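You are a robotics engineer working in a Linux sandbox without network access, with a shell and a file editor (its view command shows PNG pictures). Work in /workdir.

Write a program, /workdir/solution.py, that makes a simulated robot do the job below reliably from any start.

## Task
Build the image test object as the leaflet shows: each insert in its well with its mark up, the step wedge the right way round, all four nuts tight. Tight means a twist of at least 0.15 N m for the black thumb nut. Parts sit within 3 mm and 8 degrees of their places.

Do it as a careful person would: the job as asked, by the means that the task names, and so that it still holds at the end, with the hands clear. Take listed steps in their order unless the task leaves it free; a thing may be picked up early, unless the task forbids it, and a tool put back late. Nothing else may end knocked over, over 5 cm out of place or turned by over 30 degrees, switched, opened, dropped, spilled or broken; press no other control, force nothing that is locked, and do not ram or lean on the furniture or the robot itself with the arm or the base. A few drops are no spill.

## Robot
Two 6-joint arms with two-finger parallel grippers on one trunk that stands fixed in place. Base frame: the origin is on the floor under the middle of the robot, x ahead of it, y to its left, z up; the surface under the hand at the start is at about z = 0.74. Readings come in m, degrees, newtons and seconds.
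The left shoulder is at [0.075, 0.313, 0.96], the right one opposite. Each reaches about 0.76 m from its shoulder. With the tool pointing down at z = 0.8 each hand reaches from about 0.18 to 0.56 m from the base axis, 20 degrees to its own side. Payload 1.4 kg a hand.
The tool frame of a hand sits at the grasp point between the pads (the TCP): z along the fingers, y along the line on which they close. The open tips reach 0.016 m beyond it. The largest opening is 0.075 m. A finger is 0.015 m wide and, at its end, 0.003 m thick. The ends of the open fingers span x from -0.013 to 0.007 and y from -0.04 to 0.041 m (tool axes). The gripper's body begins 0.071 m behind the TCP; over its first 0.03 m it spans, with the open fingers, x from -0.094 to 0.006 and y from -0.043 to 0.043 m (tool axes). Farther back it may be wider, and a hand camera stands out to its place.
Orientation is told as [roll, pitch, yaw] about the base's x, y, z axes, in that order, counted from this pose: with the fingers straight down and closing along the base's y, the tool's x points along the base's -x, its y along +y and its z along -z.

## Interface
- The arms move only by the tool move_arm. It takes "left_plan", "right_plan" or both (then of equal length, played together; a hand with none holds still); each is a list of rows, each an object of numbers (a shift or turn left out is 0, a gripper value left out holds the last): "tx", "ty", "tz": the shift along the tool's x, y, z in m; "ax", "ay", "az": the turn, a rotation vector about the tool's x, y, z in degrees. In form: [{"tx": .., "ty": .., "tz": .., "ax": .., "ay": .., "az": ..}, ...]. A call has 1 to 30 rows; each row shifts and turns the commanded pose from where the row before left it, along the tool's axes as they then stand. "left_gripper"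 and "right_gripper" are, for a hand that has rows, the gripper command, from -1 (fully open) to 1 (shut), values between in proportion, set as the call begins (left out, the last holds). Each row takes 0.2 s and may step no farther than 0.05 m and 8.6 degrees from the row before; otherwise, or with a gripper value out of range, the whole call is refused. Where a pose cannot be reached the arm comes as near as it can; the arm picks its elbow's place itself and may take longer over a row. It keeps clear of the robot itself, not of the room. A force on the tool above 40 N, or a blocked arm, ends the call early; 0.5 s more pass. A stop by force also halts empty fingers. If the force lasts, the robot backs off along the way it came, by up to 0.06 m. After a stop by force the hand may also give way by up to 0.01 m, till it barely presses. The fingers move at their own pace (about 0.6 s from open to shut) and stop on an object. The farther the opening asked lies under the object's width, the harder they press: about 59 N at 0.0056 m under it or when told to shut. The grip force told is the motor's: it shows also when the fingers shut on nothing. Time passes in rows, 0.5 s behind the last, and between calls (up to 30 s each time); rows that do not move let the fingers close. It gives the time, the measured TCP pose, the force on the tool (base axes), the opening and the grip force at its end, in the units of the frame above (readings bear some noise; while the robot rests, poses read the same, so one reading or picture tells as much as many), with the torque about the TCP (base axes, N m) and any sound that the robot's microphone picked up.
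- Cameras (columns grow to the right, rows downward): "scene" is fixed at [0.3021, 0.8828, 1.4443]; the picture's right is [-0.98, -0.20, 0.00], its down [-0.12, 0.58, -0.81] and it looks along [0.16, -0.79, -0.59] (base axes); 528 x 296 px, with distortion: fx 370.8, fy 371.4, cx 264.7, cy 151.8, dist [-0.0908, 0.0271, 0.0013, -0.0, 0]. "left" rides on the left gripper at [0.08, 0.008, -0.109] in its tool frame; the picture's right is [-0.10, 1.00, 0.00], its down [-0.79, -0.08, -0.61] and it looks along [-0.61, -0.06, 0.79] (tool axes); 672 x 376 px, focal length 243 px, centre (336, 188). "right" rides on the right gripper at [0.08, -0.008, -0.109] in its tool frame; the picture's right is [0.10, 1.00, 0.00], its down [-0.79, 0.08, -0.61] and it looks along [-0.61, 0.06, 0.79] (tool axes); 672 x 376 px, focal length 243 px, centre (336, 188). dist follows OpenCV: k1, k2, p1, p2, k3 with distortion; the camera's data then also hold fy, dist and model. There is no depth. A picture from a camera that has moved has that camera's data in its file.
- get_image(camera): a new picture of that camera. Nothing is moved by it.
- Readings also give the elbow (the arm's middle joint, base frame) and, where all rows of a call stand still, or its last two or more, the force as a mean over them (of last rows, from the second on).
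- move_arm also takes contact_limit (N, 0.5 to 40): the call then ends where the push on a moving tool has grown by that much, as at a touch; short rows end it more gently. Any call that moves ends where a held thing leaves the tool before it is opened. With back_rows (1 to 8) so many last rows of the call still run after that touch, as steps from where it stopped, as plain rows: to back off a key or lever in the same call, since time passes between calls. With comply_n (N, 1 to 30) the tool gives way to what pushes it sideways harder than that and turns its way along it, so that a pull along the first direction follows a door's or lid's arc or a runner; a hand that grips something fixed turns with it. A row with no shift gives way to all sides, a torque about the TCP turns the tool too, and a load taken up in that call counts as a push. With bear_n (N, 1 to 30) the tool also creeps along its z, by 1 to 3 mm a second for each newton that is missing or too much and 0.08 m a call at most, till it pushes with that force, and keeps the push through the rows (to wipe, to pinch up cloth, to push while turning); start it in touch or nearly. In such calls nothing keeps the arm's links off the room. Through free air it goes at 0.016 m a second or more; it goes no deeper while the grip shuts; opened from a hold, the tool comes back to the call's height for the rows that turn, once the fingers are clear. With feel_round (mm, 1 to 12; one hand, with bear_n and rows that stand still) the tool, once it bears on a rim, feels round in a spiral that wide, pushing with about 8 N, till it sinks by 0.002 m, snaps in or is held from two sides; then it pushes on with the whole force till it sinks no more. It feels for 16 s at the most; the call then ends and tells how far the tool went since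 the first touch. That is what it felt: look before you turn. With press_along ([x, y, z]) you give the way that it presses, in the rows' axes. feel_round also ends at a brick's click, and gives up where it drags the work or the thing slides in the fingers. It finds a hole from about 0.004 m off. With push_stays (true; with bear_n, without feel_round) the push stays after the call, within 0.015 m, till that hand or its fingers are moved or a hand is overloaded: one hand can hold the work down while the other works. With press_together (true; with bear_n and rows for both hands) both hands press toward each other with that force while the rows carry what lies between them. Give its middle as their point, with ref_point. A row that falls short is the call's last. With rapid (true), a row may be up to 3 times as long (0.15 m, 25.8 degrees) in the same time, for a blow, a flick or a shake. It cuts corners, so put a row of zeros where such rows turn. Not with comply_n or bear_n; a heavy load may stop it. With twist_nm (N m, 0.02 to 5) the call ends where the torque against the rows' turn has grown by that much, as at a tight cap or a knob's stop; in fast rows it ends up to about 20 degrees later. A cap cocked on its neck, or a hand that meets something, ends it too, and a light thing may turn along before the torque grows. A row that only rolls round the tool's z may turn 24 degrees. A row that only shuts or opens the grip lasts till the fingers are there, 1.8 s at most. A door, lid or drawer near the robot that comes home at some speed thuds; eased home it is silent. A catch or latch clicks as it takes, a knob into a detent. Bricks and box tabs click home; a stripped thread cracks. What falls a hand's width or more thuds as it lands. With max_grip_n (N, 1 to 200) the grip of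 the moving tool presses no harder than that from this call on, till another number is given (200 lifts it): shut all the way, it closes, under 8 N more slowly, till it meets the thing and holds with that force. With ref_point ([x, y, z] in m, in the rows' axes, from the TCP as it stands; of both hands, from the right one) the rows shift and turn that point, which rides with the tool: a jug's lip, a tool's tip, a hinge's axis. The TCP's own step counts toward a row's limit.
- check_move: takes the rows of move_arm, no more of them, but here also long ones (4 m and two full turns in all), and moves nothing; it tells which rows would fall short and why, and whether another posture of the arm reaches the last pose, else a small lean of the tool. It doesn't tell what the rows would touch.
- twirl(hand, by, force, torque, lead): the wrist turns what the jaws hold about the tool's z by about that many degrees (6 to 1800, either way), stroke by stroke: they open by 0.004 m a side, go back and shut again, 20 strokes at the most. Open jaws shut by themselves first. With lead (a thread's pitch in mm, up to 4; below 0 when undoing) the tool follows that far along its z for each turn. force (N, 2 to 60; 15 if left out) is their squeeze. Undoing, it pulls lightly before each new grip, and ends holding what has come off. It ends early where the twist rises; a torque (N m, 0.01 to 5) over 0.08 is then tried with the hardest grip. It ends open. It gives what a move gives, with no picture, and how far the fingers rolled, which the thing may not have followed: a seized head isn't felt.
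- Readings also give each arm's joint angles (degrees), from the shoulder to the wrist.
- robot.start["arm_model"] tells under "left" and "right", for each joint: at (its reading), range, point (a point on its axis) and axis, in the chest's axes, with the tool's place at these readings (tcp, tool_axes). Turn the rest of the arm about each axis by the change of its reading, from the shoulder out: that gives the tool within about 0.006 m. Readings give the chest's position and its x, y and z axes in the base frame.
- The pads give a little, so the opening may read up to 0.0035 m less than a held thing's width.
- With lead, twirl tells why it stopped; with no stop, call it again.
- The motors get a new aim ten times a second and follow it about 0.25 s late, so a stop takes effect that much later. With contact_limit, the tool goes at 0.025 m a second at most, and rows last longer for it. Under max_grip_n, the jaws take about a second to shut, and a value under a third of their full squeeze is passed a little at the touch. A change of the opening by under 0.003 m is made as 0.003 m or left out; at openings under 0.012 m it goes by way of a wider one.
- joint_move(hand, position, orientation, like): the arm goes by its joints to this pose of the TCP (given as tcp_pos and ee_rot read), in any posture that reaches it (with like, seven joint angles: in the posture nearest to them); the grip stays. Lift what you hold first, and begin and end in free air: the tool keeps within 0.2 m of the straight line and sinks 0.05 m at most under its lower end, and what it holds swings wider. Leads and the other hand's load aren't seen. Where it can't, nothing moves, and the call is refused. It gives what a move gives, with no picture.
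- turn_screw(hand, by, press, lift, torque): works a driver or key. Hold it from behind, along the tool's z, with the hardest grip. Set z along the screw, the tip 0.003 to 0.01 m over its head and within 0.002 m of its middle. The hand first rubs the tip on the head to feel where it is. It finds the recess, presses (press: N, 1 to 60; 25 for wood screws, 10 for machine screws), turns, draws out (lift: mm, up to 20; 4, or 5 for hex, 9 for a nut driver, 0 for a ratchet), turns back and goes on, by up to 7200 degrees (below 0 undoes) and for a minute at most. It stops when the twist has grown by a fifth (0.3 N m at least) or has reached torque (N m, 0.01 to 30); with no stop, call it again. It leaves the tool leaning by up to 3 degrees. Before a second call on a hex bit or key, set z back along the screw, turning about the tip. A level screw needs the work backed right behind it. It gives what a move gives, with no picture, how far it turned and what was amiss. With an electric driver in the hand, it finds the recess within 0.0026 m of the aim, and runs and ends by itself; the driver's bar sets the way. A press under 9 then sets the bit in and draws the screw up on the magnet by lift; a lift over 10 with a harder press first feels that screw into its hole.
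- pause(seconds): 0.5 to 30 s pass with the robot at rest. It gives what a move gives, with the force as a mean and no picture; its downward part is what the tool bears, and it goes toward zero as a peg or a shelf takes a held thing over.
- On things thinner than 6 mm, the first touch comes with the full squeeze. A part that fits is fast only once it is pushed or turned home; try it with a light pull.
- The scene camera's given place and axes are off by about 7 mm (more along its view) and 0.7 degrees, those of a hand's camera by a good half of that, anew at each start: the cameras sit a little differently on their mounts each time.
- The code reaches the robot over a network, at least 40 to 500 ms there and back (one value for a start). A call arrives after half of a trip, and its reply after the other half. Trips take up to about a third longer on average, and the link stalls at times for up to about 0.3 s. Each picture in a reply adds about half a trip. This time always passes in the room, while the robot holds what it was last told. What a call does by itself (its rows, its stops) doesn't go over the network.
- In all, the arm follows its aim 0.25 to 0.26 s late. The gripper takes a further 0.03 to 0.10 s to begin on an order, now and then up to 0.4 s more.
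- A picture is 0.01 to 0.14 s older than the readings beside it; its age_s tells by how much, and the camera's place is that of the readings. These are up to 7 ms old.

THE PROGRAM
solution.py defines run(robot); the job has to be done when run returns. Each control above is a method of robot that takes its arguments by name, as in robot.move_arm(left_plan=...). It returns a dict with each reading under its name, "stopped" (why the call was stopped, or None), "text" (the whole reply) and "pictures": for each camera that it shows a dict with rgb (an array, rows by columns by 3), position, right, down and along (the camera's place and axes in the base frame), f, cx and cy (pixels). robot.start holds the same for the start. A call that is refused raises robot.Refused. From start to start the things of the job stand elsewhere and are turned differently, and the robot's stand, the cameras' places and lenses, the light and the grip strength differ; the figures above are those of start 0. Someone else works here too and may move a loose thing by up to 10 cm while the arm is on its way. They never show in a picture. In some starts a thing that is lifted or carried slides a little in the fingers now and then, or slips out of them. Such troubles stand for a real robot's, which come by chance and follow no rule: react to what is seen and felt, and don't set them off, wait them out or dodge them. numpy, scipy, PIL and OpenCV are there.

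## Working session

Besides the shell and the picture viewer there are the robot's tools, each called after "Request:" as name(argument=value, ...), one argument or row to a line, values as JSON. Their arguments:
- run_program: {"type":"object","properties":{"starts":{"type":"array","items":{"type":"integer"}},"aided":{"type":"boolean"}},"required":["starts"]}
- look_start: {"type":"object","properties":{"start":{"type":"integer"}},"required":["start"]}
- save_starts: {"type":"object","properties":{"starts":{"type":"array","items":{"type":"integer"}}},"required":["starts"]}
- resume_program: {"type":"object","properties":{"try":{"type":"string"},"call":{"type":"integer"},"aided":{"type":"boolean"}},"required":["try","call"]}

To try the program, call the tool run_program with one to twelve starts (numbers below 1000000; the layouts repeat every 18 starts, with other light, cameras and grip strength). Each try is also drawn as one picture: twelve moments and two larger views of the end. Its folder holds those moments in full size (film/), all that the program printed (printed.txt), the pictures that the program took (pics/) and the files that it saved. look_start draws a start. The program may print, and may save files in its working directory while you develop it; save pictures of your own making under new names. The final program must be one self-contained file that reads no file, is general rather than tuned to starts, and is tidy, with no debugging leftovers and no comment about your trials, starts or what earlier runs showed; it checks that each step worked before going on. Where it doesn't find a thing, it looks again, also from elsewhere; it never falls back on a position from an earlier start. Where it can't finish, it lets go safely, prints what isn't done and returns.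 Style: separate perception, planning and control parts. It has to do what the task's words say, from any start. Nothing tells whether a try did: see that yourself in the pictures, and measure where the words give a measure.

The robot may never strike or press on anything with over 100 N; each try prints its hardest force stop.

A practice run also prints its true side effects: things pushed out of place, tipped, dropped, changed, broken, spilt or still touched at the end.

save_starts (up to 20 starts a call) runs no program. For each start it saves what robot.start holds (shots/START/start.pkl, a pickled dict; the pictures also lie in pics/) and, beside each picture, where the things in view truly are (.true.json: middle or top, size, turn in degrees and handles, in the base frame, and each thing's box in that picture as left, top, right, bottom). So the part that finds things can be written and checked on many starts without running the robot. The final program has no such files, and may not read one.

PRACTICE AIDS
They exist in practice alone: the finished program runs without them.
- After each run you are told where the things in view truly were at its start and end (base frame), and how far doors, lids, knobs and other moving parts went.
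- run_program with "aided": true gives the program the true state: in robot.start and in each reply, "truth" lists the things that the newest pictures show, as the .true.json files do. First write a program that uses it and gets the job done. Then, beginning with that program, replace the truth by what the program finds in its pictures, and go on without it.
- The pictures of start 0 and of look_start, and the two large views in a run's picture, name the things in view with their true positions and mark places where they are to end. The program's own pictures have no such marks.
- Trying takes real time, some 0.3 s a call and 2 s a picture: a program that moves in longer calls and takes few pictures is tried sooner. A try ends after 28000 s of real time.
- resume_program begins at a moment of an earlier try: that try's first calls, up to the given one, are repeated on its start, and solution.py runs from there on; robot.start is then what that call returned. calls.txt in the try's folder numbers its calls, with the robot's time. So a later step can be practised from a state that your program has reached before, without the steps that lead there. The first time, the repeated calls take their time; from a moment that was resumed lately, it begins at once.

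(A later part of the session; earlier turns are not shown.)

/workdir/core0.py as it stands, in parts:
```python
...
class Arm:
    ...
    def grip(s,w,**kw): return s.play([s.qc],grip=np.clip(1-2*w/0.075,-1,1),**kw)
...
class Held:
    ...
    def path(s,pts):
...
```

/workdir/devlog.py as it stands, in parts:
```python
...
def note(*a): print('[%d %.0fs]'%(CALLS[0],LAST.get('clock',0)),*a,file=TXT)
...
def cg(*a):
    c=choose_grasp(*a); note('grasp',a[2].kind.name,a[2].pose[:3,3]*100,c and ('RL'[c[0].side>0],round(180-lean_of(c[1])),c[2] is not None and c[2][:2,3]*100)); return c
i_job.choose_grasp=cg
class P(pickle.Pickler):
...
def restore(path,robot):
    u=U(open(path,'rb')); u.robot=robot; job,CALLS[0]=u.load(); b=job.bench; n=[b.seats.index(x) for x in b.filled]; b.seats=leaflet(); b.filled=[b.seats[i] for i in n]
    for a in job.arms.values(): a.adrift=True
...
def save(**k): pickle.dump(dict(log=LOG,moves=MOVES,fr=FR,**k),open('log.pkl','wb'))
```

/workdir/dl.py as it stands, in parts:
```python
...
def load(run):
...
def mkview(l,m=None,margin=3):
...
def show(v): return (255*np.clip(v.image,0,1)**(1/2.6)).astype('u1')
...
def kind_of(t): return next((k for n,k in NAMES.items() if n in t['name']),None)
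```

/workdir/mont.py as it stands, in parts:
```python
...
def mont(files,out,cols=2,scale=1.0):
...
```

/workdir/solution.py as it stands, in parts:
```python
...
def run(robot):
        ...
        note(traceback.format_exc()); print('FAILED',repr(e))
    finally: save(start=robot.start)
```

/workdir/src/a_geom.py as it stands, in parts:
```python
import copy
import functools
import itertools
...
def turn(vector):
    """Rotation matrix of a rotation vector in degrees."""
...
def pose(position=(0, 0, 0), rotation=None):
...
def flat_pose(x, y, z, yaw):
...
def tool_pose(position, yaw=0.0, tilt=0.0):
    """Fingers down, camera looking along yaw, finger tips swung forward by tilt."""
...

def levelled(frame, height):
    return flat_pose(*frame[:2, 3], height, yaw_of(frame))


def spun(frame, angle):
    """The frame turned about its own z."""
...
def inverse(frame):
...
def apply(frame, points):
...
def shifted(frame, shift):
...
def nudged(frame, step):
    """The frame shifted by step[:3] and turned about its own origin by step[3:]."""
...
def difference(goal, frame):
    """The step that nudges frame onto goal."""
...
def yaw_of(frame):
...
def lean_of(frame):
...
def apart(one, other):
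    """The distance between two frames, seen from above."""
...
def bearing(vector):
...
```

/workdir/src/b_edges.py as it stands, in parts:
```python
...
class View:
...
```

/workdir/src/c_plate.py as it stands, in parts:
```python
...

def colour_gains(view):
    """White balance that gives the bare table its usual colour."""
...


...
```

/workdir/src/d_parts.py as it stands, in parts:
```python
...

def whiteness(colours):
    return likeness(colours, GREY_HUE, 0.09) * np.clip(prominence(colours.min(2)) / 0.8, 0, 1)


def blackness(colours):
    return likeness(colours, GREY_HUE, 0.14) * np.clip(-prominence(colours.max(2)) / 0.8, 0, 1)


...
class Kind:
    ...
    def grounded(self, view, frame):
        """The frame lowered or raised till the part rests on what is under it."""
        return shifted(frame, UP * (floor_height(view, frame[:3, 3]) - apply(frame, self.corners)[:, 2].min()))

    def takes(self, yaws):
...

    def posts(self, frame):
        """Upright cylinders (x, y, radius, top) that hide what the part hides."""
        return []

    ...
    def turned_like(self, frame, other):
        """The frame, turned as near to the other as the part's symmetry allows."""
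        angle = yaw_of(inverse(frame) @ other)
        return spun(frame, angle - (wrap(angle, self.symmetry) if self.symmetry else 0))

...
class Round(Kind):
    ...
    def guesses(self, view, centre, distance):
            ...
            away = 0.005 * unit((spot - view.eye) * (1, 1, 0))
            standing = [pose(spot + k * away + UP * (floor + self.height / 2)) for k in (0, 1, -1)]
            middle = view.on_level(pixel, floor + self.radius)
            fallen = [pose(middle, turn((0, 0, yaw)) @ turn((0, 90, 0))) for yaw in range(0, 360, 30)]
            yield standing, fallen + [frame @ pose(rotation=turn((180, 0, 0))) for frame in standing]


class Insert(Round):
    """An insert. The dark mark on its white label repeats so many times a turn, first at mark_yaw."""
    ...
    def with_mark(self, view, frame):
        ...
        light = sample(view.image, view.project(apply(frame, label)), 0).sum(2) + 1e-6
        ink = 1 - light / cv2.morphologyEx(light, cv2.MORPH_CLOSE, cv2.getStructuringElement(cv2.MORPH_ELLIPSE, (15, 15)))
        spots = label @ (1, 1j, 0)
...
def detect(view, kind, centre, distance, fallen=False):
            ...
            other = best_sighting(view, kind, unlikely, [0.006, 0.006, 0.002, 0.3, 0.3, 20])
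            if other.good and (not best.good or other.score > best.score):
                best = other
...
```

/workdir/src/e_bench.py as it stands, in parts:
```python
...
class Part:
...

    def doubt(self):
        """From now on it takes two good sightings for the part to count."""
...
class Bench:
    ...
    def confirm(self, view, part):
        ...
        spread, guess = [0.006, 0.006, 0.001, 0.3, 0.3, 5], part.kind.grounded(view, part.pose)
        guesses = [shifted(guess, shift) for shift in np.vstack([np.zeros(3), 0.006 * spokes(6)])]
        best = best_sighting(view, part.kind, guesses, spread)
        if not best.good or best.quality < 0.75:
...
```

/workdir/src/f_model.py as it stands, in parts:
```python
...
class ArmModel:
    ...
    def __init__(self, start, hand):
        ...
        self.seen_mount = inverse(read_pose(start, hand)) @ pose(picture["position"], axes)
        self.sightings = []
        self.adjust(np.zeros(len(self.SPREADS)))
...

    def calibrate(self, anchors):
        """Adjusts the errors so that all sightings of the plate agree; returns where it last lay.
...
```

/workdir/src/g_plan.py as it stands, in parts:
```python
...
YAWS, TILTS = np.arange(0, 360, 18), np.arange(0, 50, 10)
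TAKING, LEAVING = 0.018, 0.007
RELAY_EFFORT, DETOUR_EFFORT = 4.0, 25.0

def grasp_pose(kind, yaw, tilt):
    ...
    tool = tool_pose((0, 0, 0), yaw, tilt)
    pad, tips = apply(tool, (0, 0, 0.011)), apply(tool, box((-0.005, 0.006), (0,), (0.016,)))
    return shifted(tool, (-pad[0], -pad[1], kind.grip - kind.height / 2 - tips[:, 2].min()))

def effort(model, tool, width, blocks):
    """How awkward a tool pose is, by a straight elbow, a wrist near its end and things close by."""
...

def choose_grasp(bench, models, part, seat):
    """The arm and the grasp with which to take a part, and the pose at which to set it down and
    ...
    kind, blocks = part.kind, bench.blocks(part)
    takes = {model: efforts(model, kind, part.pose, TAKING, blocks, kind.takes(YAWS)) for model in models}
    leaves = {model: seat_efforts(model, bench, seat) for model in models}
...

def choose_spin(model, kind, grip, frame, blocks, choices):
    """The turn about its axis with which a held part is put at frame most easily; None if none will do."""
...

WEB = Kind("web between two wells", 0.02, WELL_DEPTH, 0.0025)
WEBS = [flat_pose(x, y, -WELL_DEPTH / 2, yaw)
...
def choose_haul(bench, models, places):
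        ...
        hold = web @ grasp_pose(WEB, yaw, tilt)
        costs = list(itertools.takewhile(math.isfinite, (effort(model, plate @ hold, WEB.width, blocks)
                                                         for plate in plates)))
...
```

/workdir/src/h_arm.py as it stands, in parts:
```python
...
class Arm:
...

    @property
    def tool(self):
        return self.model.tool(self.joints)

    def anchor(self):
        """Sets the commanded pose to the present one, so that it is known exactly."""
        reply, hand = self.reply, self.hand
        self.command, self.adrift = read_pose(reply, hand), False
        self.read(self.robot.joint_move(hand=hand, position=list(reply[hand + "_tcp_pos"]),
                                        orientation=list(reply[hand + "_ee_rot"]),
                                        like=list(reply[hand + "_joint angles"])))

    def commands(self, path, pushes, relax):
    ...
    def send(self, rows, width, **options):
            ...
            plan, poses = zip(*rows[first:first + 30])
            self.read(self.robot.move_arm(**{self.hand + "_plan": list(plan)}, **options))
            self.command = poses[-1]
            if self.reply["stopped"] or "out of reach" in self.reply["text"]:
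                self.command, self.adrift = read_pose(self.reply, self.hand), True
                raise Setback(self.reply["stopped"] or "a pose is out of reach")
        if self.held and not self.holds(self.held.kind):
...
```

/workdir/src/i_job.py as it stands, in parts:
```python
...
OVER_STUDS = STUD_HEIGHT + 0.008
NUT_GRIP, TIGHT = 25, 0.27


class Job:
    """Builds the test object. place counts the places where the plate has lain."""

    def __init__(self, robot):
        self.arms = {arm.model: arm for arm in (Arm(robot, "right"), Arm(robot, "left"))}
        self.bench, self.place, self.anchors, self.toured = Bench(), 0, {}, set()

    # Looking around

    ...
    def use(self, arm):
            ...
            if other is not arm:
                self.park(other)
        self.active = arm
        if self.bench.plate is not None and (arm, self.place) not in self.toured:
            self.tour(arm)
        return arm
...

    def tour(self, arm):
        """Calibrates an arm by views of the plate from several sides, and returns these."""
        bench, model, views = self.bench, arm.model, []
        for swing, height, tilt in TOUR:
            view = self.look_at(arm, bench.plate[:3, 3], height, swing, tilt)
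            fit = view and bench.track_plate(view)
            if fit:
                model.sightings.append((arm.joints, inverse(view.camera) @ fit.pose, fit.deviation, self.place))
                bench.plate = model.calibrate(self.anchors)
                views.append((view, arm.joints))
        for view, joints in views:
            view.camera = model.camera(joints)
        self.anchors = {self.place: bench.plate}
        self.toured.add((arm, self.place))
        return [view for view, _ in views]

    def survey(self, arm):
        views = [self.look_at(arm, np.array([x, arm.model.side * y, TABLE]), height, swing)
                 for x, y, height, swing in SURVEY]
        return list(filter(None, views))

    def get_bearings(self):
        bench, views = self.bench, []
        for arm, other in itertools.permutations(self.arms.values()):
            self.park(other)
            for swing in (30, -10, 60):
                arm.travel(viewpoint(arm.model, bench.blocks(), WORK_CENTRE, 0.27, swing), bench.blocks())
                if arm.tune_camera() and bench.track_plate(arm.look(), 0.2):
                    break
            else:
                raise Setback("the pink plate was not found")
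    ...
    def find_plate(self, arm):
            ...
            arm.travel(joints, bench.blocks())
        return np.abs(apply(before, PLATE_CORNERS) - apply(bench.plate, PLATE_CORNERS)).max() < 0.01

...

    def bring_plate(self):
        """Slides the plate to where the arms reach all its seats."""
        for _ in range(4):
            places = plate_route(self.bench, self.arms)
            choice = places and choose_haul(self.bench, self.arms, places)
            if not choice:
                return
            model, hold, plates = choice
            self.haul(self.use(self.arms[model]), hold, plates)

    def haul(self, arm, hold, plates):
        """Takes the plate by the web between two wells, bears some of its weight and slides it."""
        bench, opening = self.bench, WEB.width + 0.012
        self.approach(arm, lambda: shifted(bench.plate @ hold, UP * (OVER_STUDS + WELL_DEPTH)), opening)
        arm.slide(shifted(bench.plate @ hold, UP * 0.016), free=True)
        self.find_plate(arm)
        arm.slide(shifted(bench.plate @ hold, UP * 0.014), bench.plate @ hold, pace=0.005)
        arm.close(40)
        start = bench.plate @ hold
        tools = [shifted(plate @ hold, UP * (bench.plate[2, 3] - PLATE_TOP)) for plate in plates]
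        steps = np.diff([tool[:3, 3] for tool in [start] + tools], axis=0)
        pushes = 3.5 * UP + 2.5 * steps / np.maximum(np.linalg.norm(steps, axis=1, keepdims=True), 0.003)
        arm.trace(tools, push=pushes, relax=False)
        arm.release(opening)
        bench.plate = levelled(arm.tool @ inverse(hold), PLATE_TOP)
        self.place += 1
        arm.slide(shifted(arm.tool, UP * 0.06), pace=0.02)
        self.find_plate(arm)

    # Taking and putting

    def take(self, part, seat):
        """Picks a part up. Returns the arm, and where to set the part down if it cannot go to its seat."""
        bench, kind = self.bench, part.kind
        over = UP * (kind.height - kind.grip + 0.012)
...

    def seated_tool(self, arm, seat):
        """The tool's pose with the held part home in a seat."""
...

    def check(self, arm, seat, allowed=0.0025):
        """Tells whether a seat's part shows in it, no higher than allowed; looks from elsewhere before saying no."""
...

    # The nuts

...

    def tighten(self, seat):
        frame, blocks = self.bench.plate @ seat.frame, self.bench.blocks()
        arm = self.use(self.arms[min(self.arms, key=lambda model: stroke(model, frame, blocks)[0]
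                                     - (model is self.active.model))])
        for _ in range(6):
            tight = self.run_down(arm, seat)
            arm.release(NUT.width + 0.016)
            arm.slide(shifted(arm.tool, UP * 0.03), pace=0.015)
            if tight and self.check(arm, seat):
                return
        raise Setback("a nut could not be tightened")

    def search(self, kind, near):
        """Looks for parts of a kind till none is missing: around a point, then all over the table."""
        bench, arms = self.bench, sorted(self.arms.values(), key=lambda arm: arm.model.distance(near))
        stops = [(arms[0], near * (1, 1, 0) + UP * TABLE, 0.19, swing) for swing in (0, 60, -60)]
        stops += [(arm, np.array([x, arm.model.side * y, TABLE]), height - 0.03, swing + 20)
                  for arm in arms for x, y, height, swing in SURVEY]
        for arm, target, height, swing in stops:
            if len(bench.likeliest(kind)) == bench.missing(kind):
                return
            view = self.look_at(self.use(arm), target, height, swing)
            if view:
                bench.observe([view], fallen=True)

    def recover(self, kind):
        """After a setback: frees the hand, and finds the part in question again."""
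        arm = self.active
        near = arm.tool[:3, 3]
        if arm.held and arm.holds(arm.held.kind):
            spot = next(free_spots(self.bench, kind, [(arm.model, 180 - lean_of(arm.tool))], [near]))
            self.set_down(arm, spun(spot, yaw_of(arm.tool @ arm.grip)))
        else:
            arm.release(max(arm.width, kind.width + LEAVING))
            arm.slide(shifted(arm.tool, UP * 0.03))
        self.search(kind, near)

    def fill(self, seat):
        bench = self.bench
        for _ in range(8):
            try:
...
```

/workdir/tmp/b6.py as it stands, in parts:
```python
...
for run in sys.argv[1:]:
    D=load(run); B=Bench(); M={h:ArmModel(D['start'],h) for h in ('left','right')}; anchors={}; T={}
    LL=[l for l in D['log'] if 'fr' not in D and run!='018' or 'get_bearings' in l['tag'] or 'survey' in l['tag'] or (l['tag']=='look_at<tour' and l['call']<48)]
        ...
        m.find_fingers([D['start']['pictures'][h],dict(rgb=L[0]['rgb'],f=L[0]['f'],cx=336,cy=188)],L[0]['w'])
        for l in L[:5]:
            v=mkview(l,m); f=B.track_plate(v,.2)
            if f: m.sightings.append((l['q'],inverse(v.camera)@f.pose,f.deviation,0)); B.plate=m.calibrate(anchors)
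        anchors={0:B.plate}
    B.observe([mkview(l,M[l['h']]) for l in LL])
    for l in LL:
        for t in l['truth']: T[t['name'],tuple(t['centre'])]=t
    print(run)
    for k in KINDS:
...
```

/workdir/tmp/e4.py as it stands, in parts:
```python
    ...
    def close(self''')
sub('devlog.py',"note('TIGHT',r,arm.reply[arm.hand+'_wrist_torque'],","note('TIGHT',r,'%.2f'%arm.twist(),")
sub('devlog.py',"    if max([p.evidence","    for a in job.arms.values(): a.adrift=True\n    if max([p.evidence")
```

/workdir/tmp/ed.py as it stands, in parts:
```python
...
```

View /workdir/tmp/m.png

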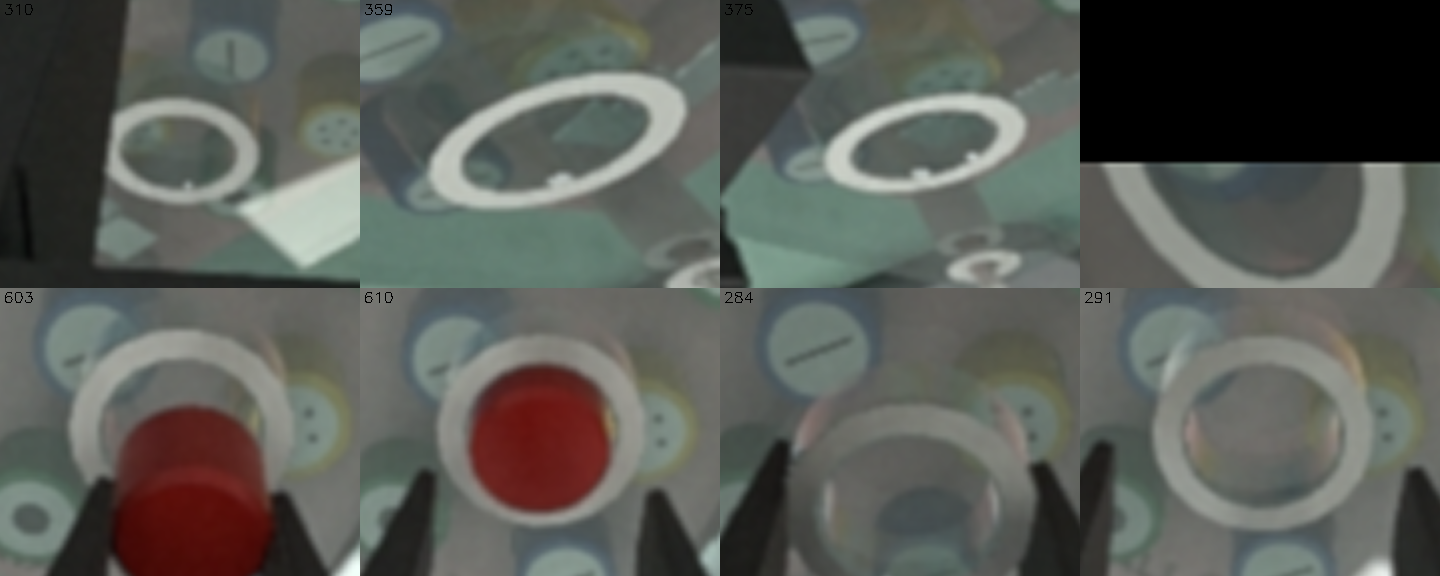

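```bash
cd /workdir && cp -r src tmp/src_029 && cat > tmp/e5.py <<'E'
import sys; sys.path.insert(0,'/workdir/tmp')
from ed import *
# ---- perception
sub('d','''    return likeness(colours, GREY_HUE, 0.14) * np.clip(-prominence(colours.max(2)) / 0.8, 0, 1)
''','''    """Dark spots, without thin lines such as the shadow of a rim."""
    dark = likeness(colours, GREY_HUE, 0.18) * np.clip(-prominence(colours.max(2)) / 0.8, 0, 1)
    return cv2.morphologyEx(dark, cv2.MORPH_OPEN, disc(9))
''')
sub('d','''def whiteness(''','''def disc(size):
    return cv2.getStructuringElement(cv2.MORPH_ELLIPSE, (size, size))


def whiteness(''')
sub('d','cv2.getStructuringElement(cv2.MORPH_ELLIPSE, (15, 15)))','disc(15))')
sub('d','''        return shifted(frame, UP * (floor_height(view, frame[:3, 3]) - apply(frame, self.corners)[:, 2].min()))
''','''        return self.resting(frame, floor_height(view, frame[:3, 3]))

    def resting(self, frame, floor):
        return shifted(frame, UP * (floor - apply(frame, self.corners)[:, 2].min()))

    def settled(self, frame):
        """The pose into which the part rocks when it is let go."""
        if abs(frame[2, 2]) < 0.7:
            return lying_pose(frame[:3, 3], bearing(frame[:3, 2]))
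        return flat_pose(*frame[:3, 3], yaw_of(frame)) @ pose(rotation=turn((180 * (frame[2, 2] < 0), 0, 0)))
''')
sub('a','''def levelled(''','''def lying_pose(position, yaw):
    """A frame whose z lies level and points along yaw."""
    return pose(position, turn((0, 0, yaw)) @ turn((0, 90, 0)))


def overturned(frame):
    return frame @ pose(rotation=turn((180, 0, 0)))


def levelled(''')
sub('d','''        return flat_pose(*frame[:3, 3], yaw_of(frame)) @ pose(rotation=turn((180 * (frame[2, 2] < 0), 0, 0)))
''','''        upright = flat_pose(*frame[:3, 3], yaw_of(frame))
        return upright if frame[2, 2] > 0 else overturned(upright)
''')
between('d','            fallen = [pose(middle, turn','class Insert','''            fallen = [lying_pose(middle, yaw) for yaw in range(0, 180 if self.reversible else 360, 30)]
            yield standing, fallen + ([] if self.reversible else [overturned(frame) for frame in standing])


''')
sub('d','''    def posts(self, frame):
        return [(*frame[:2, 3], self.radius, frame''','''    @property
    def reversible(self):
        return not (self.neck or len(self.top))

    def rivals(self, frame):
        return [frame, overturned(frame)] if 45 < lean_of(frame) < 135 and not self.reversible else []

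    def posts(self, frame):
        return [(*frame[:2, 3], self.radius, frame''')
sub('d','''        angle = yaw_of(inverse(frame) @ other)
''','''        angle = yaw_of(inverse(frame) @ other) * (max(lean_of(frame), lean_of(other)) < 45)
''')
sub('d','''            if other.good and (not best.good or other.score > best.score):''','''            if other.good and other.quality > 0.7 and (not best.good or other.score > best.score):''')
sub('e','''        guesses = [shifted(guess, shift) for shift in np.vstack([np.zeros(3), 0.006 * spokes(6)])]
''','''        guesses = [shifted(guess, shift) for shift in np.vstack([np.zeros(3), 0.005 * spokes(6), 0.011 * spokes(12)])]
''')
sub('e','''    def doubt(self):''','''    @property
    def fallen(self):
        return lean_of(self.pose) > 45

    def doubt(self):''')
between('f','    def calibrate(self, anchors):','ZZZZ' and None,'''    def calibrate(self, anchor):
        """Adjusts the errors so that the sightings of each tour agree; returns where the plate lay in the last.

        A sighting holds the joints, the plate's pose in the camera and that pose's deviation.
        anchor is the plate's pose in the last tour, if that is known.
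        """
        count, tours = len(self.SPREADS), [tour for tour in self.tours if tour]
        guesses = [levelled(self.camera(tour[-1][0]) @ tour[-1][1], PLATE_TOP) for tour in tours]

        def unpack(values):
            self.adjust(values[:count] * self.SPREADS)
            plates = [nudged(guess, np.array([x / 1000, y / 1000, 0, 0, 0, yaw]))
                      for guess, (x, y, yaw) in zip(guesses, values[count:].reshape(-1, 3))]
            return plates + [anchor] * (anchor is not None)

        def misfits(values):
            return np.concatenate([difference(self.camera(joints) @ seen, plate)
                                   / np.hypot(2 * deviation, [0.0008] * 3 + [0.2] * 3)
                                   for tour, plate in zip(tours, unpack(values))
                                   for joints, seen, deviation in tour] + [values[:count]])

        first = np.r_[self.errors / self.SPREADS, np.zeros(3 * (len(tours) - (anchor is not None)))]
        result = least_squares(misfits, first + 1e-3, loss="soft_l1", f_scale=2, ftol=1e-3, max_nfev=15)
        self.misfit = result.fun[-count - 6 * len(tours[-1]):-count].std()
        return unpack(result.x)[-1]
''')
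sub('f','self.sightings = []','self.tours, self.misfit = [], 0.0')
sub('c','''def colour_gains(''','''def plate_shift(one, other):
    """How far the corners of the plate move between two poses."""
    return np.linalg.norm(apply(one, PLATE_CORNERS) - apply(other, PLATE_CORNERS), axis=1).max()


def colour_gains(''')
# ---- planning
sub('g','def choose_grasp(bench, models, part, seat):','def choose_grasp(bench, models, part, seat, room):')
sub('g','efforts(model, kind, part.pose, TAKING, blocks, kind.takes(YAWS))','efforts(model, kind, part.pose, room, blocks, kind.takes(YAWS))')
sub('g','def choose_spin(','''def fallen_grasps(kind, frame, tilts, either_way):
    """Tool poses that take a fallen part, with its top end ahead of the camera unless either way will do."""
    height = np.ptp(apply(frame, kind.corners)[:, 2])
    body = Kind(kind.name, kind.width, height, max(0.003, height / 2 - 0.007))
    yaws = YAWS if lean_of(frame) > 135 else [bearing(frame[:3, 2]), bearing(-frame[:3, 2])][:1 + either_way]
    return [flat_pose(*frame[:3, 3], yaw) @ grasp_pose(body, 0, tilt) for yaw in yaws for tilt in tilts]


def choose_righting(bench, models, part, room):
    """As choose_grasp, for a fallen part: the hand tips it by nearly a quarter turn toward upright,
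    or else lays it where it can do so next."""
    kind, blocks, options = part.kind, bench.blocks(part), []

    def easiest(model, frame, tilts, either_way, room):
        tools = fallen_grasps(kind, frame, tilts, either_way)
        return sorted(((effort(model, tool, kind.width + room, blocks), inverse(frame) @ tool) for tool in tools),
                      key=lambda option: option[0])[:4]

    for model in models:
        tippings = easiest(model, part.pose, [TIP_FROM], kind.reversible, room)
        shiftings = easiest(model, part.pose, TILTS, True, room)
        spots = itertools.islice(free_spots(bench, kind, [(model, -10)], [part.pose[:3, 3]], part), 8)
        for spot, swing in itertools.product(spots, range(-60, 61, 30)):
            yaw = model.azimuth(spot[:3, 3]) + swing
            lying = lying_pose(spot[:3, 3], yaw) if lean_of(part.pose) < 135 else overturned(spun(spot, yaw))
            lying = kind.resting(lying, TABLE)
            later = easiest(model, lying, [TIP_FROM], False, TAKING)[0][0] + DETOUR_EFFORT
            moves = [(cost, grasp, kind.resting(shifted(tool_pose((0, 0, 0), yaw, TIP_TO) @ pose(
                rotation=grasp[:3, :3].T), spot[:3, 3]), TABLE)) for cost, grasp in tippings]
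            moves += [(cost + later, grasp, lying) for cost, grasp in shiftings]
            options += [(cost + effort(model, goal @ grasp, kind.width + LEAVING, blocks), model, grasp, goal)
                        for cost, grasp, goal in moves if cost < math.inf]
    best = min(options, key=lambda option: option[0], default=[math.inf])
    return best[1:] if best[0] < math.inf else None


def choose_spin(''')
sub('g','TAKING, LEAVING = 0.018, 0.007','TAKING, LEAVING = 0.018, 0.007\nTIP_FROM, TIP_TO = -28, 42')
sub('g','''kind.resting(shifted(tool_pose((0, 0, 0), yaw, TIP_TO) @ pose(
                rotation=grasp[:3, :3].T), spot[:3, 3]), TABLE)) for cost, grasp in tippings]''','''kind.resting(tipped @ pose(rotation=grasp[:3, :3].T), TABLE))
                     for cost, grasp in tippings]''')
sub('g','''            lying = kind.resting(lying, TABLE)
''','''            lying, tipped = kind.resting(lying, TABLE), tool_pose(spot[:3, 3], yaw, TIP_TO)
''')
# ---- arm
sub('h','''        self.read(self.robot.joint_move(hand=hand, position=list(reply[hand + "_tcp_pos"]),
                                        orientation=list(reply[hand + "_ee_rot"]),
                                        like=list(reply[hand + "_joint angles"])))
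''','''        with contextlib.suppress(self.robot.Refused):
            self.read(self.robot.joint_move(hand=hand, position=list(reply[hand + "_tcp_pos"]),
                                            orientation=list(reply[hand + "_ee_rot"]),
                                            like=list(reply[hand + "_joint angles"])))
''')
sub('a','import copy\n','import contextlib\nimport copy\n')
sub('h','''            self.read(self.robot.move_arm(**{self.hand + "_plan": list(plan)}, **options))
''','''            try:
                self.read(self.robot.move_arm(**{self.hand + "_plan": list(plan)}, **options))
            except self.robot.Refused as refusal:
                raise Setback(f"a move was refused ({refusal})") from refusal
''')
# ---- job
between('i','class Job:','    # Looking around','''class Job:
    """Builds the test object. toured holds where the plate lay when each arm was last calibrated."""

    def __init__(self, robot):
        self.arms = {arm.model: arm for arm in (Arm(robot, "right"), Arm(robot, "left"))}
        self.bench, self.toured, self.tight, self.active = Bench(), {}, [], None

''')
sub('i','''        if self.bench.plate is not None and (arm, self.place) not in self.toured:
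''','''        if plate_shift(self.toured[arm], self.bench.plate) > 0.06:
''')
between('i','    def tour(self, arm):','    def survey','''    def tour(self, arm):
        """Calibrates an arm by views of the plate from several sides, and returns these.

        The other arm's tour tells where the plate lies, unless it has moved since.
        """
        bench, model = self.bench, arm.model
        anchor = next((plate for other, plate in self.toured.items()
                       if other is not arm and plate_shift(plate, bench.plate) < 0.06), None)
        for _ in range(3):
            sightings, views = [], []
            model.tours.append(sightings)
            for swing, height, tilt in TOUR:
                view = self.look_at(arm, bench.plate[:3, 3], height, swing, tilt)
                fit = view and bench.track_plate(view)
                if fit:
                    sightings.append((arm.joints, inverse(view.camera) @ fit.pose, fit.deviation))
                    bench.plate = model.calibrate(anchor)
                    views.append(view)
            if len(views) > 2 and model.misfit < 2:
                break
            model.tours.pop()
            anchor = None
        else:
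            raise Setback(f"the {arm.hand} arm could not be calibrated")
        for view, (joints, _, _) in zip(views, sightings):
            view.camera = model.camera(joints)
        self.toured[arm] = bench.plate
        return views

''')
sub('i','''        return np.abs(apply(before, PLATE_CORNERS) - apply(bench.plate, PLATE_CORNERS)).max() < 0.01''','''        return plate_shift(before, bench.plate) < 0.012''')
between('i','    def bring_plate(self):','    def haul(','''    def bring_plate(self):
        """Slides the plate to where the arms reach all its seats."""
        for _ in range(5):
            places = plate_route(self.bench, self.arms)
            choice = places and choose_haul(self.bench, self.arms, places)
            if not choice:
                return
            model, hold, plates = choice
            self.haul(self.use(self.arms[model]), hold, plates)

''')
between('i','    def haul(','    # Taking and putting','''    def haul(self, arm, hold, plates):
        """Takes the plate by the web between two wells, bears some of its weight and slides it."""
        bench, opening, planned = self.bench, WEB.width + 0.017, self.bench.plate
        self.approach(arm, lambda: shifted(bench.plate @ hold, UP * (OVER_STUDS + WELL_DEPTH)), opening)
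        arm.slide(shifted(bench.plate @ hold, UP * 0.016), free=True)
        if not self.find_plate(arm) or plate_shift(planned, bench.plate) > 0.02:
            raise Setback("the pink plate has moved")
        arm.slide(shifted(bench.plate @ hold, UP * 0.014), bench.plate @ hold, pace=0.005)
        arm.close(40)
        if not arm.holds(WEB):
            raise Setback("the fingers missed the wells")
        start = bench.plate @ hold
        tools = [shifted(plate @ hold, UP * (bench.plate[2, 3] - PLATE_TOP)) for plate in plates]
        steps = np.diff([tool[:3, 3] for tool in [start] + tools], axis=0)
        pushes = 3.5 * UP + 2.5 * steps / np.maximum(np.linalg.norm(steps, axis=1, keepdims=True), 0.003)
        try:
            arm.trace(tools, push=pushes, relax=False)
        finally:
            arm.release(opening)
            bench.plate = levelled(arm.tool @ inverse(hold), PLATE_TOP)
            arm.slide(shifted(arm.tool, UP * 0.06), pace=0.02)
            self.find_plate(arm)

''')
sub('g','WEB = Kind("web between two wells", 0.02,','WEB = Kind("web between two wells", 0.015,')
sub('g','effort(model, plate @ hold, WEB.width, blocks)','effort(model, plate @ hold, WEB.width + 0.005, blocks)')
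between('i','    def take(self','    def seated_tool','''    def plan(self, parts, seat):
        """The first of some parts that can be taken, and how: the arm, the opening, the grasp, and
        where to set the part down if it cannot go straight to its seat."""
        for room, part in itertools.product((TAKING, TAKING / 2), parts):
            choice = (choose_righting(self.bench, self.arms, part, room) if part.fallen
                      else choose_grasp(self.bench, self.arms, part, seat, room))
            if choice:
                return part, self.arms[choice[0]], part.kind.width + room, *choice[1:]
        for part in parts:
            part.doubt()
        raise Setback(f"no {seat.kind.name} can be reached" if parts else f"no {seat.kind.name} was found")

    def take(self, seat):
        """Picks up a part for a seat. Returns the arm, and where to set the part down if it must be."""
        bench, kind = self.bench, seat.kind
        parts = sorted(bench.likeliest(kind), key=lambda part: apart(part.pose, bench.plate))
        for _ in range(4):
            part, arm, opening, grasp, spot = self.plan(parts, seat)
            planned, over = part.pose, UP * headroom(kind, part.pose, part.pose @ grasp)
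            self.use(arm).travel(shifted(planned @ grasp, over + 0.012 * UP), bench.blocks(), opening)
            if not bench.confirm(arm.look(), part):
                part.evidence = 0
                raise Setback(f"the {kind.name} is not where it was")
            if apart(part.pose, planned) < 0.013 and np.linalg.norm(difference(part.pose, planned)[3:]) < 10:
                break
        else:
            raise Setback(f"the {kind.name} does not lie still")
        tool = part.pose @ grasp
        arm.slide(shifted(tool, over + 0.008 * UP), tool, pace=0.008, free=True)
        arm.close()
        if not arm.holds(kind):
            part.evidence = 0
            raise Setback(f"the fingers missed the {kind.name}")
        arm.held, arm.grip = part, inverse(arm.tool) @ part.pose
        arm.grip[1, 3] = -arm.grip[1, 2] * (kind.grip + 0.005 - kind.height / 2)
        bench.parts.remove(part)
        return arm, spot

    def let_go(self, arm):
        """Opens the fingers a little and lifts them clear of the part, which it returns."""
        part, kind, frame = arm.held, arm.held.kind, arm.tool @ arm.grip
        part.pose, part.views = kind.settled(frame), []
        arm.release(kind.width + LEAVING)
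        arm.slide(shifted(arm.tool, UP * (headroom(kind, frame, arm.tool) + 0.018)), pace=0.015)
        return part

    def set_down(self, arm, spot):
        """Sets the held part on the table."""
        arm.travel(shifted(spot @ inverse(arm.grip), UP * 0.015), self.bench.blocks())
        arm.slide(shifted(spot @ inverse(arm.grip), -0.003 * UP), pace=0.006)
        self.bench.parts.append(self.let_go(arm))

''')
sub('g','def effort(model','''def headroom(kind, frame, tool):
    """How far the tool must rise for its finger tips to be level with the top of a part."""
    return apply(frame, kind.corners)[:, 2].max() - apply(tool, FINGER_TIPS)[:, 2].min()


def effort(model''')
sub('g','apply(tool, box((-0.005, 0.006), (0,), (0.016,)))','apply(tool, FINGER_TIPS)')
sub('g','TIP_FROM, TIP_TO =','FINGER_TIPS = box((-0.005, 0.006), (0,), (0.016,))\nTIP_FROM, TIP_TO =')
between('i','    def tighten(self','ZZ' and None,'''    def tighten(self, seat):
        """Tightens the nut on a stud, with the arm at work unless the other does it much more easily."""
        frame, blocks = self.bench.plate @ seat.frame, self.bench.blocks()
        arm = self.use(self.arms[min(self.arms, key=lambda model: stroke(model, frame, blocks)[0]
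                                     - (model is self.active.model))])
        tight = self.run_down(arm, seat)
        arm.release(NUT.width + 0.016)
        arm.slide(shifted(arm.tool, UP * 0.03), pace=0.015)
        height = self.measure(arm, seat)
        if height is None:
            self.bench.filled.remove(seat)
            raise Setback("the nut is not on its stud")
        if not tight or height > SEATED:
            raise Setback("the nut is not tight yet")

    # Setbacks

    def search(self, kind, near):
        """Looks for parts of a kind till none is missing: around a point, then all over the table."""
        bench, arms = self.bench, sorted(self.arms.values(), key=lambda arm: arm.model.distance(near))
        stops = [(arms[0], near * (1, 1, 0) + UP * TABLE, 0.19, swing) for swing in (0, 60, -60)]
        stops += [(arm, np.array([x, arm.model.side * y, TABLE]), height - 0.03, swing + 20)
                  for arm in arms for x, y, height, swing in SURVEY]
        for arm, target, height, swing in stops:
            if len(bench.likeliest(kind)) == bench.missing(kind):
                return
            view = self.look_at(self.use(arm), target, height, swing)
            if view:
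                bench.track_plate(view)
                bench.observe([view], fallen=True)

    def free_hand(self, arm):
        """Sets down what the fingers still hold, and lifts them clear."""
        bench = self.bench
        if arm.held and arm.holds(arm.held.kind):
            kind = arm.held.kind
            frame = kind.settled(arm.tool @ arm.grip)
            hands = [(arm.model, 180 - lean_of(arm.tool))]
            for spot, spin in itertools.product(itertools.islice(free_spots(bench, kind, hands, [frame[:3, 3]]), 8),
                                                (0, 45, -45, 90, -90)):
                goal = kind.resting(spun(spot, spin) @ pose(rotation=frame[:3, :3]), TABLE)
                if effort(arm.model, goal @ inverse(arm.grip), kind.width + LEAVING, bench.blocks()) < math.inf:
                    return self.set_down(arm, goal)
            raise Setback(f"there is no room to set the {kind.name} down")
        arm.release(min(arm.width + LEAVING, OPEN))
        if arm.tool[2, 3] < CLEAR_HEIGHT:
            arm.slide(shifted(arm.tool, UP * (CLEAR_HEIGHT - arm.tool[2, 3])))

    # The steps

    def fill(self, seat, near):
        """Does the next thing for a seat. near is where the last attempt went wrong, if it did."""
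        bench, kind = self.bench, seat.kind
        if near is not None or not bench.likeliest(kind):
            self.search(kind, WORK_CENTRE if near is None else near)
        if not bench.filled:
            self.bring_plate()
        arm, spot = self.take(seat)
        if spot is not None:
            return self.set_down(arm, spot)
        if not self.put(arm, seat):
            raise Setback(f"the {kind.name} did not go in")
        self.let_go(arm)
        bench.filled.append(seat)
        if kind is not NUT:
            height = self.measure(arm, seat)
            if height is None or height > SEATED:
                bench.filled.remove(seat)
                raise Setback(f"the {kind.name} is not in its seat")

    def complete(self, seat):
        """Works on a seat till it is done, and recovers from setbacks."""
        near = None
        for _ in range(14):
            try:
                if near is not None:
                    self.free_hand(self.active)
                if seat in self.bench.filled:
                    self.tighten(seat)
                elif self.fill(seat, near) or seat not in self.bench.filled or seat.kind is NUT:
                    near = None
                    continue
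                return self.done.append(seat)
            except Setback as setback:
                print(f"Trying again: {setback}.")
                near = self.active.tool[:3, 3]
        raise Setback(f"the {seat.kind.name} could not be put in")

    def withdraw(self):
        """Lets go safely and takes both hands away."""
        for step, arm in itertools.product((self.free_hand, self.park), self.arms.values()):
            with contextlib.suppress(Setback):
                step(arm)

    def steps(self):
        return [self.get_bearings] + [functools.partial(self.complete, seat) for seat in self.bench.seats]


def run(robot):
    job = Job(robot)
    try:
        for step in job.steps():
            step()
    except Setback as setback:
        print(f"Giving up: {setback}.")
    finally:
        job.withdraw()
    left = [seat.kind.name for seat in job.bench.seats if seat not in job.done]
    print(f"Not done: {', '.join(left)}." if left else "The test object is built and its nuts are tight.")
''')
sub('i','self.bench, self.toured, self.tight, self.active = Bench(), {}, [], None','self.bench, self.toured, self.done, self.active = Bench(), {}, [], None')
between('i','    def check(self','    # The nuts','''    def measure(self, arm, seat):
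        """How far a seat's part stands above its place; None if it does not show there.

        Looks from elsewhere unless the part is plainly home.
        """
        bench, heights = self.bench, []
        for swing in (None, 40, -40):
            view = arm.look() if swing is None else self.look_at(arm, (bench.plate @ seat.frame)[:3, 3], 0.15, swing)
            height = bench.height_in_seat(view, seat) if view and bench.track_plate(view) else None
            if height is not None and height > -0.0035:
                heights.append(height)
                if height < SEATED:
                    break
        return min(heights, default=None)

''')
sub('i','NUT_GRIP, TIGHT = 25, 0.27','CLEAR_HEIGHT = PLATE_TOP + 0.07\nSEATED = 0.0025\nNUT_GRIP, TIGHT = 25, 0.27')
sub('i','''            self.park(other)
            for swing in (30''','''            self.park(other)
            self.active = arm
            for swing in (30''')
sub('i','''                if self.fill''' if 0 else '''                if seat in self.bench.filled:
                    self.tighten(seat)
                elif self.fill(seat, near) or seat not in self.bench.filled or seat.kind is NUT:
                    near = None
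                    continue
                return self.done.append(seat)
''','''                if seat not in self.bench.filled:
                    self.fill(seat, near)
                near = None
                if seat in self.bench.filled:
                    if seat.kind is NUT:
                        self.tighten(seat)
                    return self.done.append(seat)
''')
# ---- dev
sub('devlog.py',"    c=choose_grasp(*a); note('grasp',","    c=(choose_grasp if len(a)==5 else choose_righting)(*a); note('grasp',round(lean_of(a[2].pose)),")
sub('devlog.py',"i_job.choose_grasp=cg","i_job.choose_grasp=cg; i_job.choose_righting=cg")
sub('devlog.py',"b.filled=[b.seats[i] for i in n]","b.filled=[b.seats[i] for i in n]; job.done=list(b.filled)")
sub('solution.py',"    finally: save(","    finally:\n        if not C.get('stop') and not C.get('script'): job.withdraw(); final(job)\n        save(")
open('devlog.py','a').write('''
def final(job):
    """true errors of all seats, from the newest truth of each"""
    out=[]
    for cam in ('scene',): LAST['get_image']=job.active.robot.get_image(camera=cam)
    note('DONE',len(job.done))
''')
E
python3 tmp/e5.py && python3 -c "
import sys; sys.path[:0]=['/workdir/src']
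import i_job" && cat tmp/synth.py | head -50; ./r n4 | head -3
```

```text
from dl import *
import json
def synth(s):
    S=pickle.load(open(f'shots/{s}/start.pkl','rb')); T={}
    for f in glob.glob(f'shots/{s}/pics/*.true.json'):
        d=json.load(open(f)); d=d if isinstance(d,list) else d.get('things',d)
        for t in d: T[(t['name'],str(t['centre']))]=t
    B=Bench(); g=B.ground; g.seen[:]=1; g.bare[:]=1
    def rect(x,y,yaw,hx,hy): m=(np.abs(apply(inverse(flat_pose(x,y,0,yaw)),g.grid)[...,:2])<(hx,hy)).all(2); g.bare[m]=0; g.tray[m]=1
    def add(k,P): p=Part(k,P); p.evidence=100; B.parts.append(p)
    for t in T.values():
        k=kind_of(t); P=flat_pose(*t['centre'],t['yaw'])
        if k is None: B.plate=levelled(P,.76); continue
        if k is not NUT: add(k,P)
        if k is WEDGE: rect(*apply(P,(.104,.036,0))[:2],t['yaw'],.143,.11)
        if k is COVER:
            rect(*apply(P,(0,-.035,0))[:2],t['yaw'],.143,.11)
            for x in (-.052,0,.052,.104): add(NUT,P@pose((x,-.108,-.002)))
            m=np.linalg.norm(g.grid[...,:2]-apply(P,(0,-.27,0))[:2],axis=2)<.11; g.bare[m]=0
        if k is PLUG: rect(*t['centre'][:2],0,.013,.013)
    return B,[ArmModel(S,h) for h in ('left','right')]
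if len(sys.argv)>1 and sys.argv[0]=='synth':
  for s in map(int,sys.argv[1:]):
    B,M=synth(s); t0=time.time(); out='%d from %s'%(s,np.round([*B.plate[:2,3]*100,yaw_of(B.plate)]))
    for k in range(5):
        pl=plate_route(B,M)
        if not pl: break
        h=choose_haul(B,M,pl)
        if not h: out+=' NO HOLD'; break
        m,hold,P=h; B.plate=P[-1]; out+=' %s t%d %d/%d gap%d->%s'%('RL'[m.side>0],180-lean_of(hold),len(P),len(pl),1e3*B.ground.room(carried(np.array(pl),PLATE_RIM)).min(),np.round([*B.plate[:2,3]*100,yaw_of(B.plate)]))
    print(out,'%.0fs'%(time.time()-t0)); out='   '; t0=time.time()
    for seat in B.seats:
        ps=B.likeliest(seat.kind)
        if not ps: out+=' ?'; B.filled.append(seat); continue
        p=min(ps,key=lambda p:min(m.distance(p.pose[:3,3]) for m in M)); out+=' '+seat.kind.name[0]+':'
        for k in range(3):
            c=choose_grasp(B,M,p,seat)
            if c is None: out+='NONE'; break
            m,g,spot=c; out+='%s%d'%('RL'[m.side>0],round((180-lean_of(g))/10))
            if spot is None: break
            p.pose=spot
        if seat.kind is NUT: e,a,b=stroke(m,B.plate@seat.frame,B.blocks()); out+='/%d'%(a-b)
        B.parts.remove(p); B.filled.append(seat)
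    print(out,'%.0fs'%(time.time()-t0))
[ 66.45 -26.1   75.1 ] [ 65.98 -26.03  75.23] 0.15466269656278098 0.9998689492543539 1.0
[ 66.9  -22.05  75.1 ] [ 67.25 -21.89  75.08] 0.19253966462051614 0.9928004794650608 0.7833333333333333
[ 60.   -28.95  75.1 ] [ 59.61 -28.9   75.03] 0.16043205920979856 0.9999232292175293 1.0
```

```bash
cd /workdir && cat > tmp/n4.py <<'E'
from dl import *
ims=[]
for run,call,c in (('029',516,(.642,-.27)),('029',523,(.642,-.27)),('026',364,(.54,-.27)),('026',426,(.6,-.27))):
    D=load(run); l=[l for l in D['log'] if l['call']==call][0]; v=mkview(l)
    g=level_grid(c,.06,CELL,TRAY_FLOOR+.011); col=v.from_above(g); e=blackness(col); s=cv2.GaussianBlur(e,(0,0),.7*.012/CELL)
    for a in ((np.nan_to_num(col[...,::-1])**(1/2.6)),np.dstack([e]*3),np.dstack([s]*3)*1.5): ims.append(cv2.resize((255*np.clip(a,0,1)).astype('u1'),None,fx=3,fy=3,interpolation=0))
mont(ims,'tmp/m.png',6,1)
E
./r n4
```

```text
(no output)
```

View /workdir/tmp/m.png

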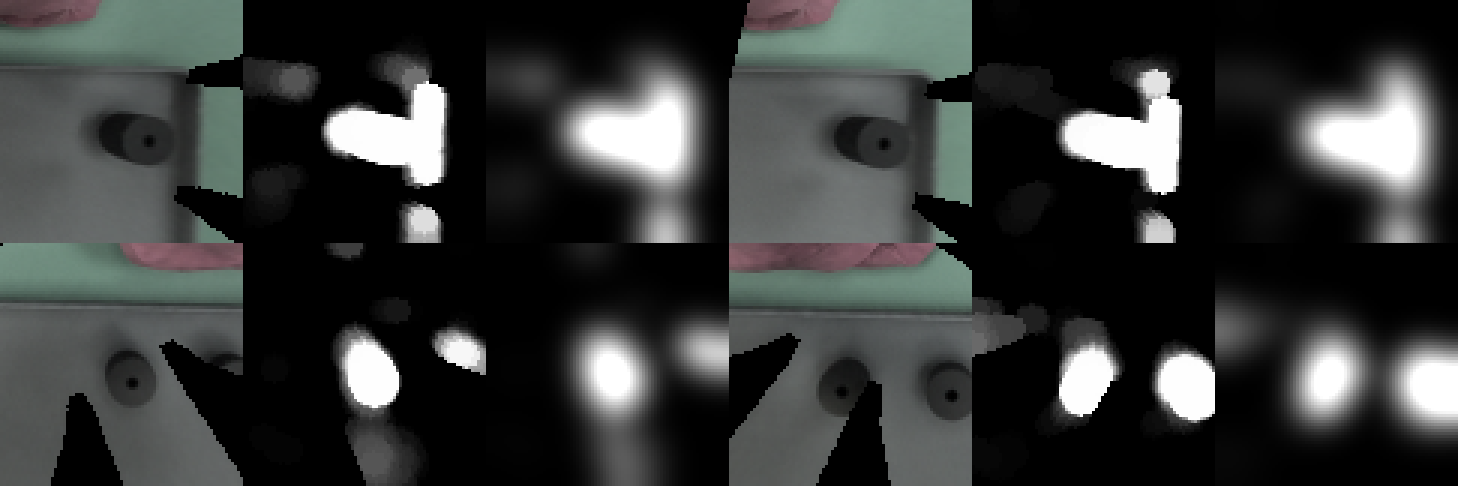

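```bash
cd /workdir && cat > tmp/e6.py <<'E'
import sys; sys.path.insert(0,'/workdir/tmp')
from ed import *
sub('d','-prominence(colours.max(2)) / 0.8, 0, 1)','-prominence(colours.max(2)) / 1.3, 0, 1)')
sub('d','disc(9))','disc(11))')
sub('d','for k in (0, 1, -1)]','for k in (0, 1, -1, 2, -2)]')
sub('d','[overturned(frame) for frame in standing]','[overturned(frame) for frame in standing[:3]]')
sub('tmp/b6.py',"anchors={}; T={}","anchors=None; T={}")
sub('tmp/b6.py',"        for l in L[:5]:","        m.tours.append([])\n        for l in L[:5]:")
sub('tmp/b6.py',"m.sightings.append((l['q'],inverse(v.camera)@f.pose,f.deviation,0))","m.tours[-1].append((l['q'],inverse(v.camera)@f.pose,f.deviation))")
sub('tmp/b6.py',"anchors={0:B.plate}","anchors=B.plate; print('misfit %.2f'%m.misfit,end=' ')")
sub('tmp/b6.py',"    B.observe(","    t0=time.time(); B.observe(")
sub('tmp/b6.py',"print(run)","print(run,'%.0fs'%(time.time()-t0))")
sub('tmp/synth.py',"choose_grasp(B,M,p,seat)","choose_grasp(B,M,p,seat,TAKING)")
E
python3 tmp/e6.py; ./r n4; (./r b6 014_start12 014_start4 014_start5 > tmp/o1 2>&1 &) ; ./r b6 014_start7 016_start9 018 > tmp/o2 2>&1; sleep 5; cat tmp/o1 tmp/o2 | grep -v "blue\|yellow\|green"
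```

```text
Traceback (most recent call last):
  File "<string>", line 1, in <module>
    import sys; sys.path.insert(0,'/workdir'); sys.argv=sys.argv[1:]; exec(open('tmp/'+sys.argv[0]+'.py').read())
                                                                      ~~~~^^^^^^^^^^^^^^^^^^^^^^^^^^^^^^^^^^^^^^^
  File "<string>", line 12, in <module>
IndexError: list index out of range
misfit 0.35 misfit 0.34 014_start7 11s
   red pl 
   cover 4.6/7 
   step w 3.6/4 
   nut   FALSE 0.8/1(0.59,-0.39) 0.7/1(0.65,-0.39) 0.7/1(0.54,-0.39) 0.7/1(0.49,-0.39)
   spacer 3.5/6 2.2/4 2.2/4   FALSE 1.8/3(0.45,0.25)
```

```bash
cd /workdir && sleep 45; cat tmp/o1 | grep -v "blue\|yellow\|green"; ./r b6 018 | grep -v "blue\|yellow\|green"; cat > tmp/n6.py <<'E'
from dl import *
D=load('014_start7'); ims=[]
for l in D['log']:
    for t in l['truth']:
        if kind_of(t) is PLUG:
            v=mkview(l); p=v.project(np.array(t['centre'])); im,M=crop(show(v),p,50,50,2.4); cv2.putText(im,'%d r%.2f'%(l['call'],np.linalg.norm(v.eye-t['centre'])),(3,14),0,.5,(0,0,0)); ims.append(im); c=t['centre']
print(c,len(D['log']))
if ims: mont(ims,'tmp/m.png',6,1)
E
./r n6
```

```text
misfit 0.27 misfit 0.44 014_start12 13s
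   red pl 0.4/2 
   cover 5.5/8 
   step w 4.2/6 
   nut 0.9/1 2.0/3 2.0/3   FALSE 3.1/4(0.51,-0.23)
   spacer 4.0/6 1.9/3 2.0/3 1.2/2 
misfit 0.44 misfit 0.43 014_start4 12s
   red pl 1.3/2 
   cover 5.6/8 
   step w 3.0/6 
   nut   FALSE 3.5/5(0.49,-0.19) 2.0/3(0.54,-0.20) 1.7/3(0.59,-0.20) 2.3/4(0.64,-0.21)
   spacer 1.7/4 1.4/3 0.5/1   FALSE 0.6/1(0.44,0.45)
misfit 0.33 misfit 0.31 014_start5 14s
   red pl 0.4/1 
   cover 4.4/6   FALSE 0.2/1(0.37,-0.23)
   step w 4.6/7   FALSE 0.4/1(0.69,0.12)
   nut   FALSE 0.9/1(0.49,-0.34) 2.1/3(0.59,-0.34) 1.6/2(0.54,-0.34) 0.6/1(0.64,-0.34)
   spacer 4.3/8 2.4/4 1.9/4   FALSE 1.6/3(0.44,0.31)
misfit 0.30 misfit 0.83 018 19s
   red pl 1.4/2 
   cover 4.3/6 
   step w 6.0/8   FALSE 0.4/1(0.69,-0.03) 0.2/1(0.49,-0.31)
   nut   FALSE 2.4/4(0.50,-0.28) 1.5/2(0.55,-0.28) 1.4/3(0.65,-0.28) 1.2/3(0.60,-0.28) 0.2/1(0.62,0.35)
   spacer 2.7/5 1.5/3 0.6/1 1.1/2 
[0.319, -0.384, 0.751] 18
```

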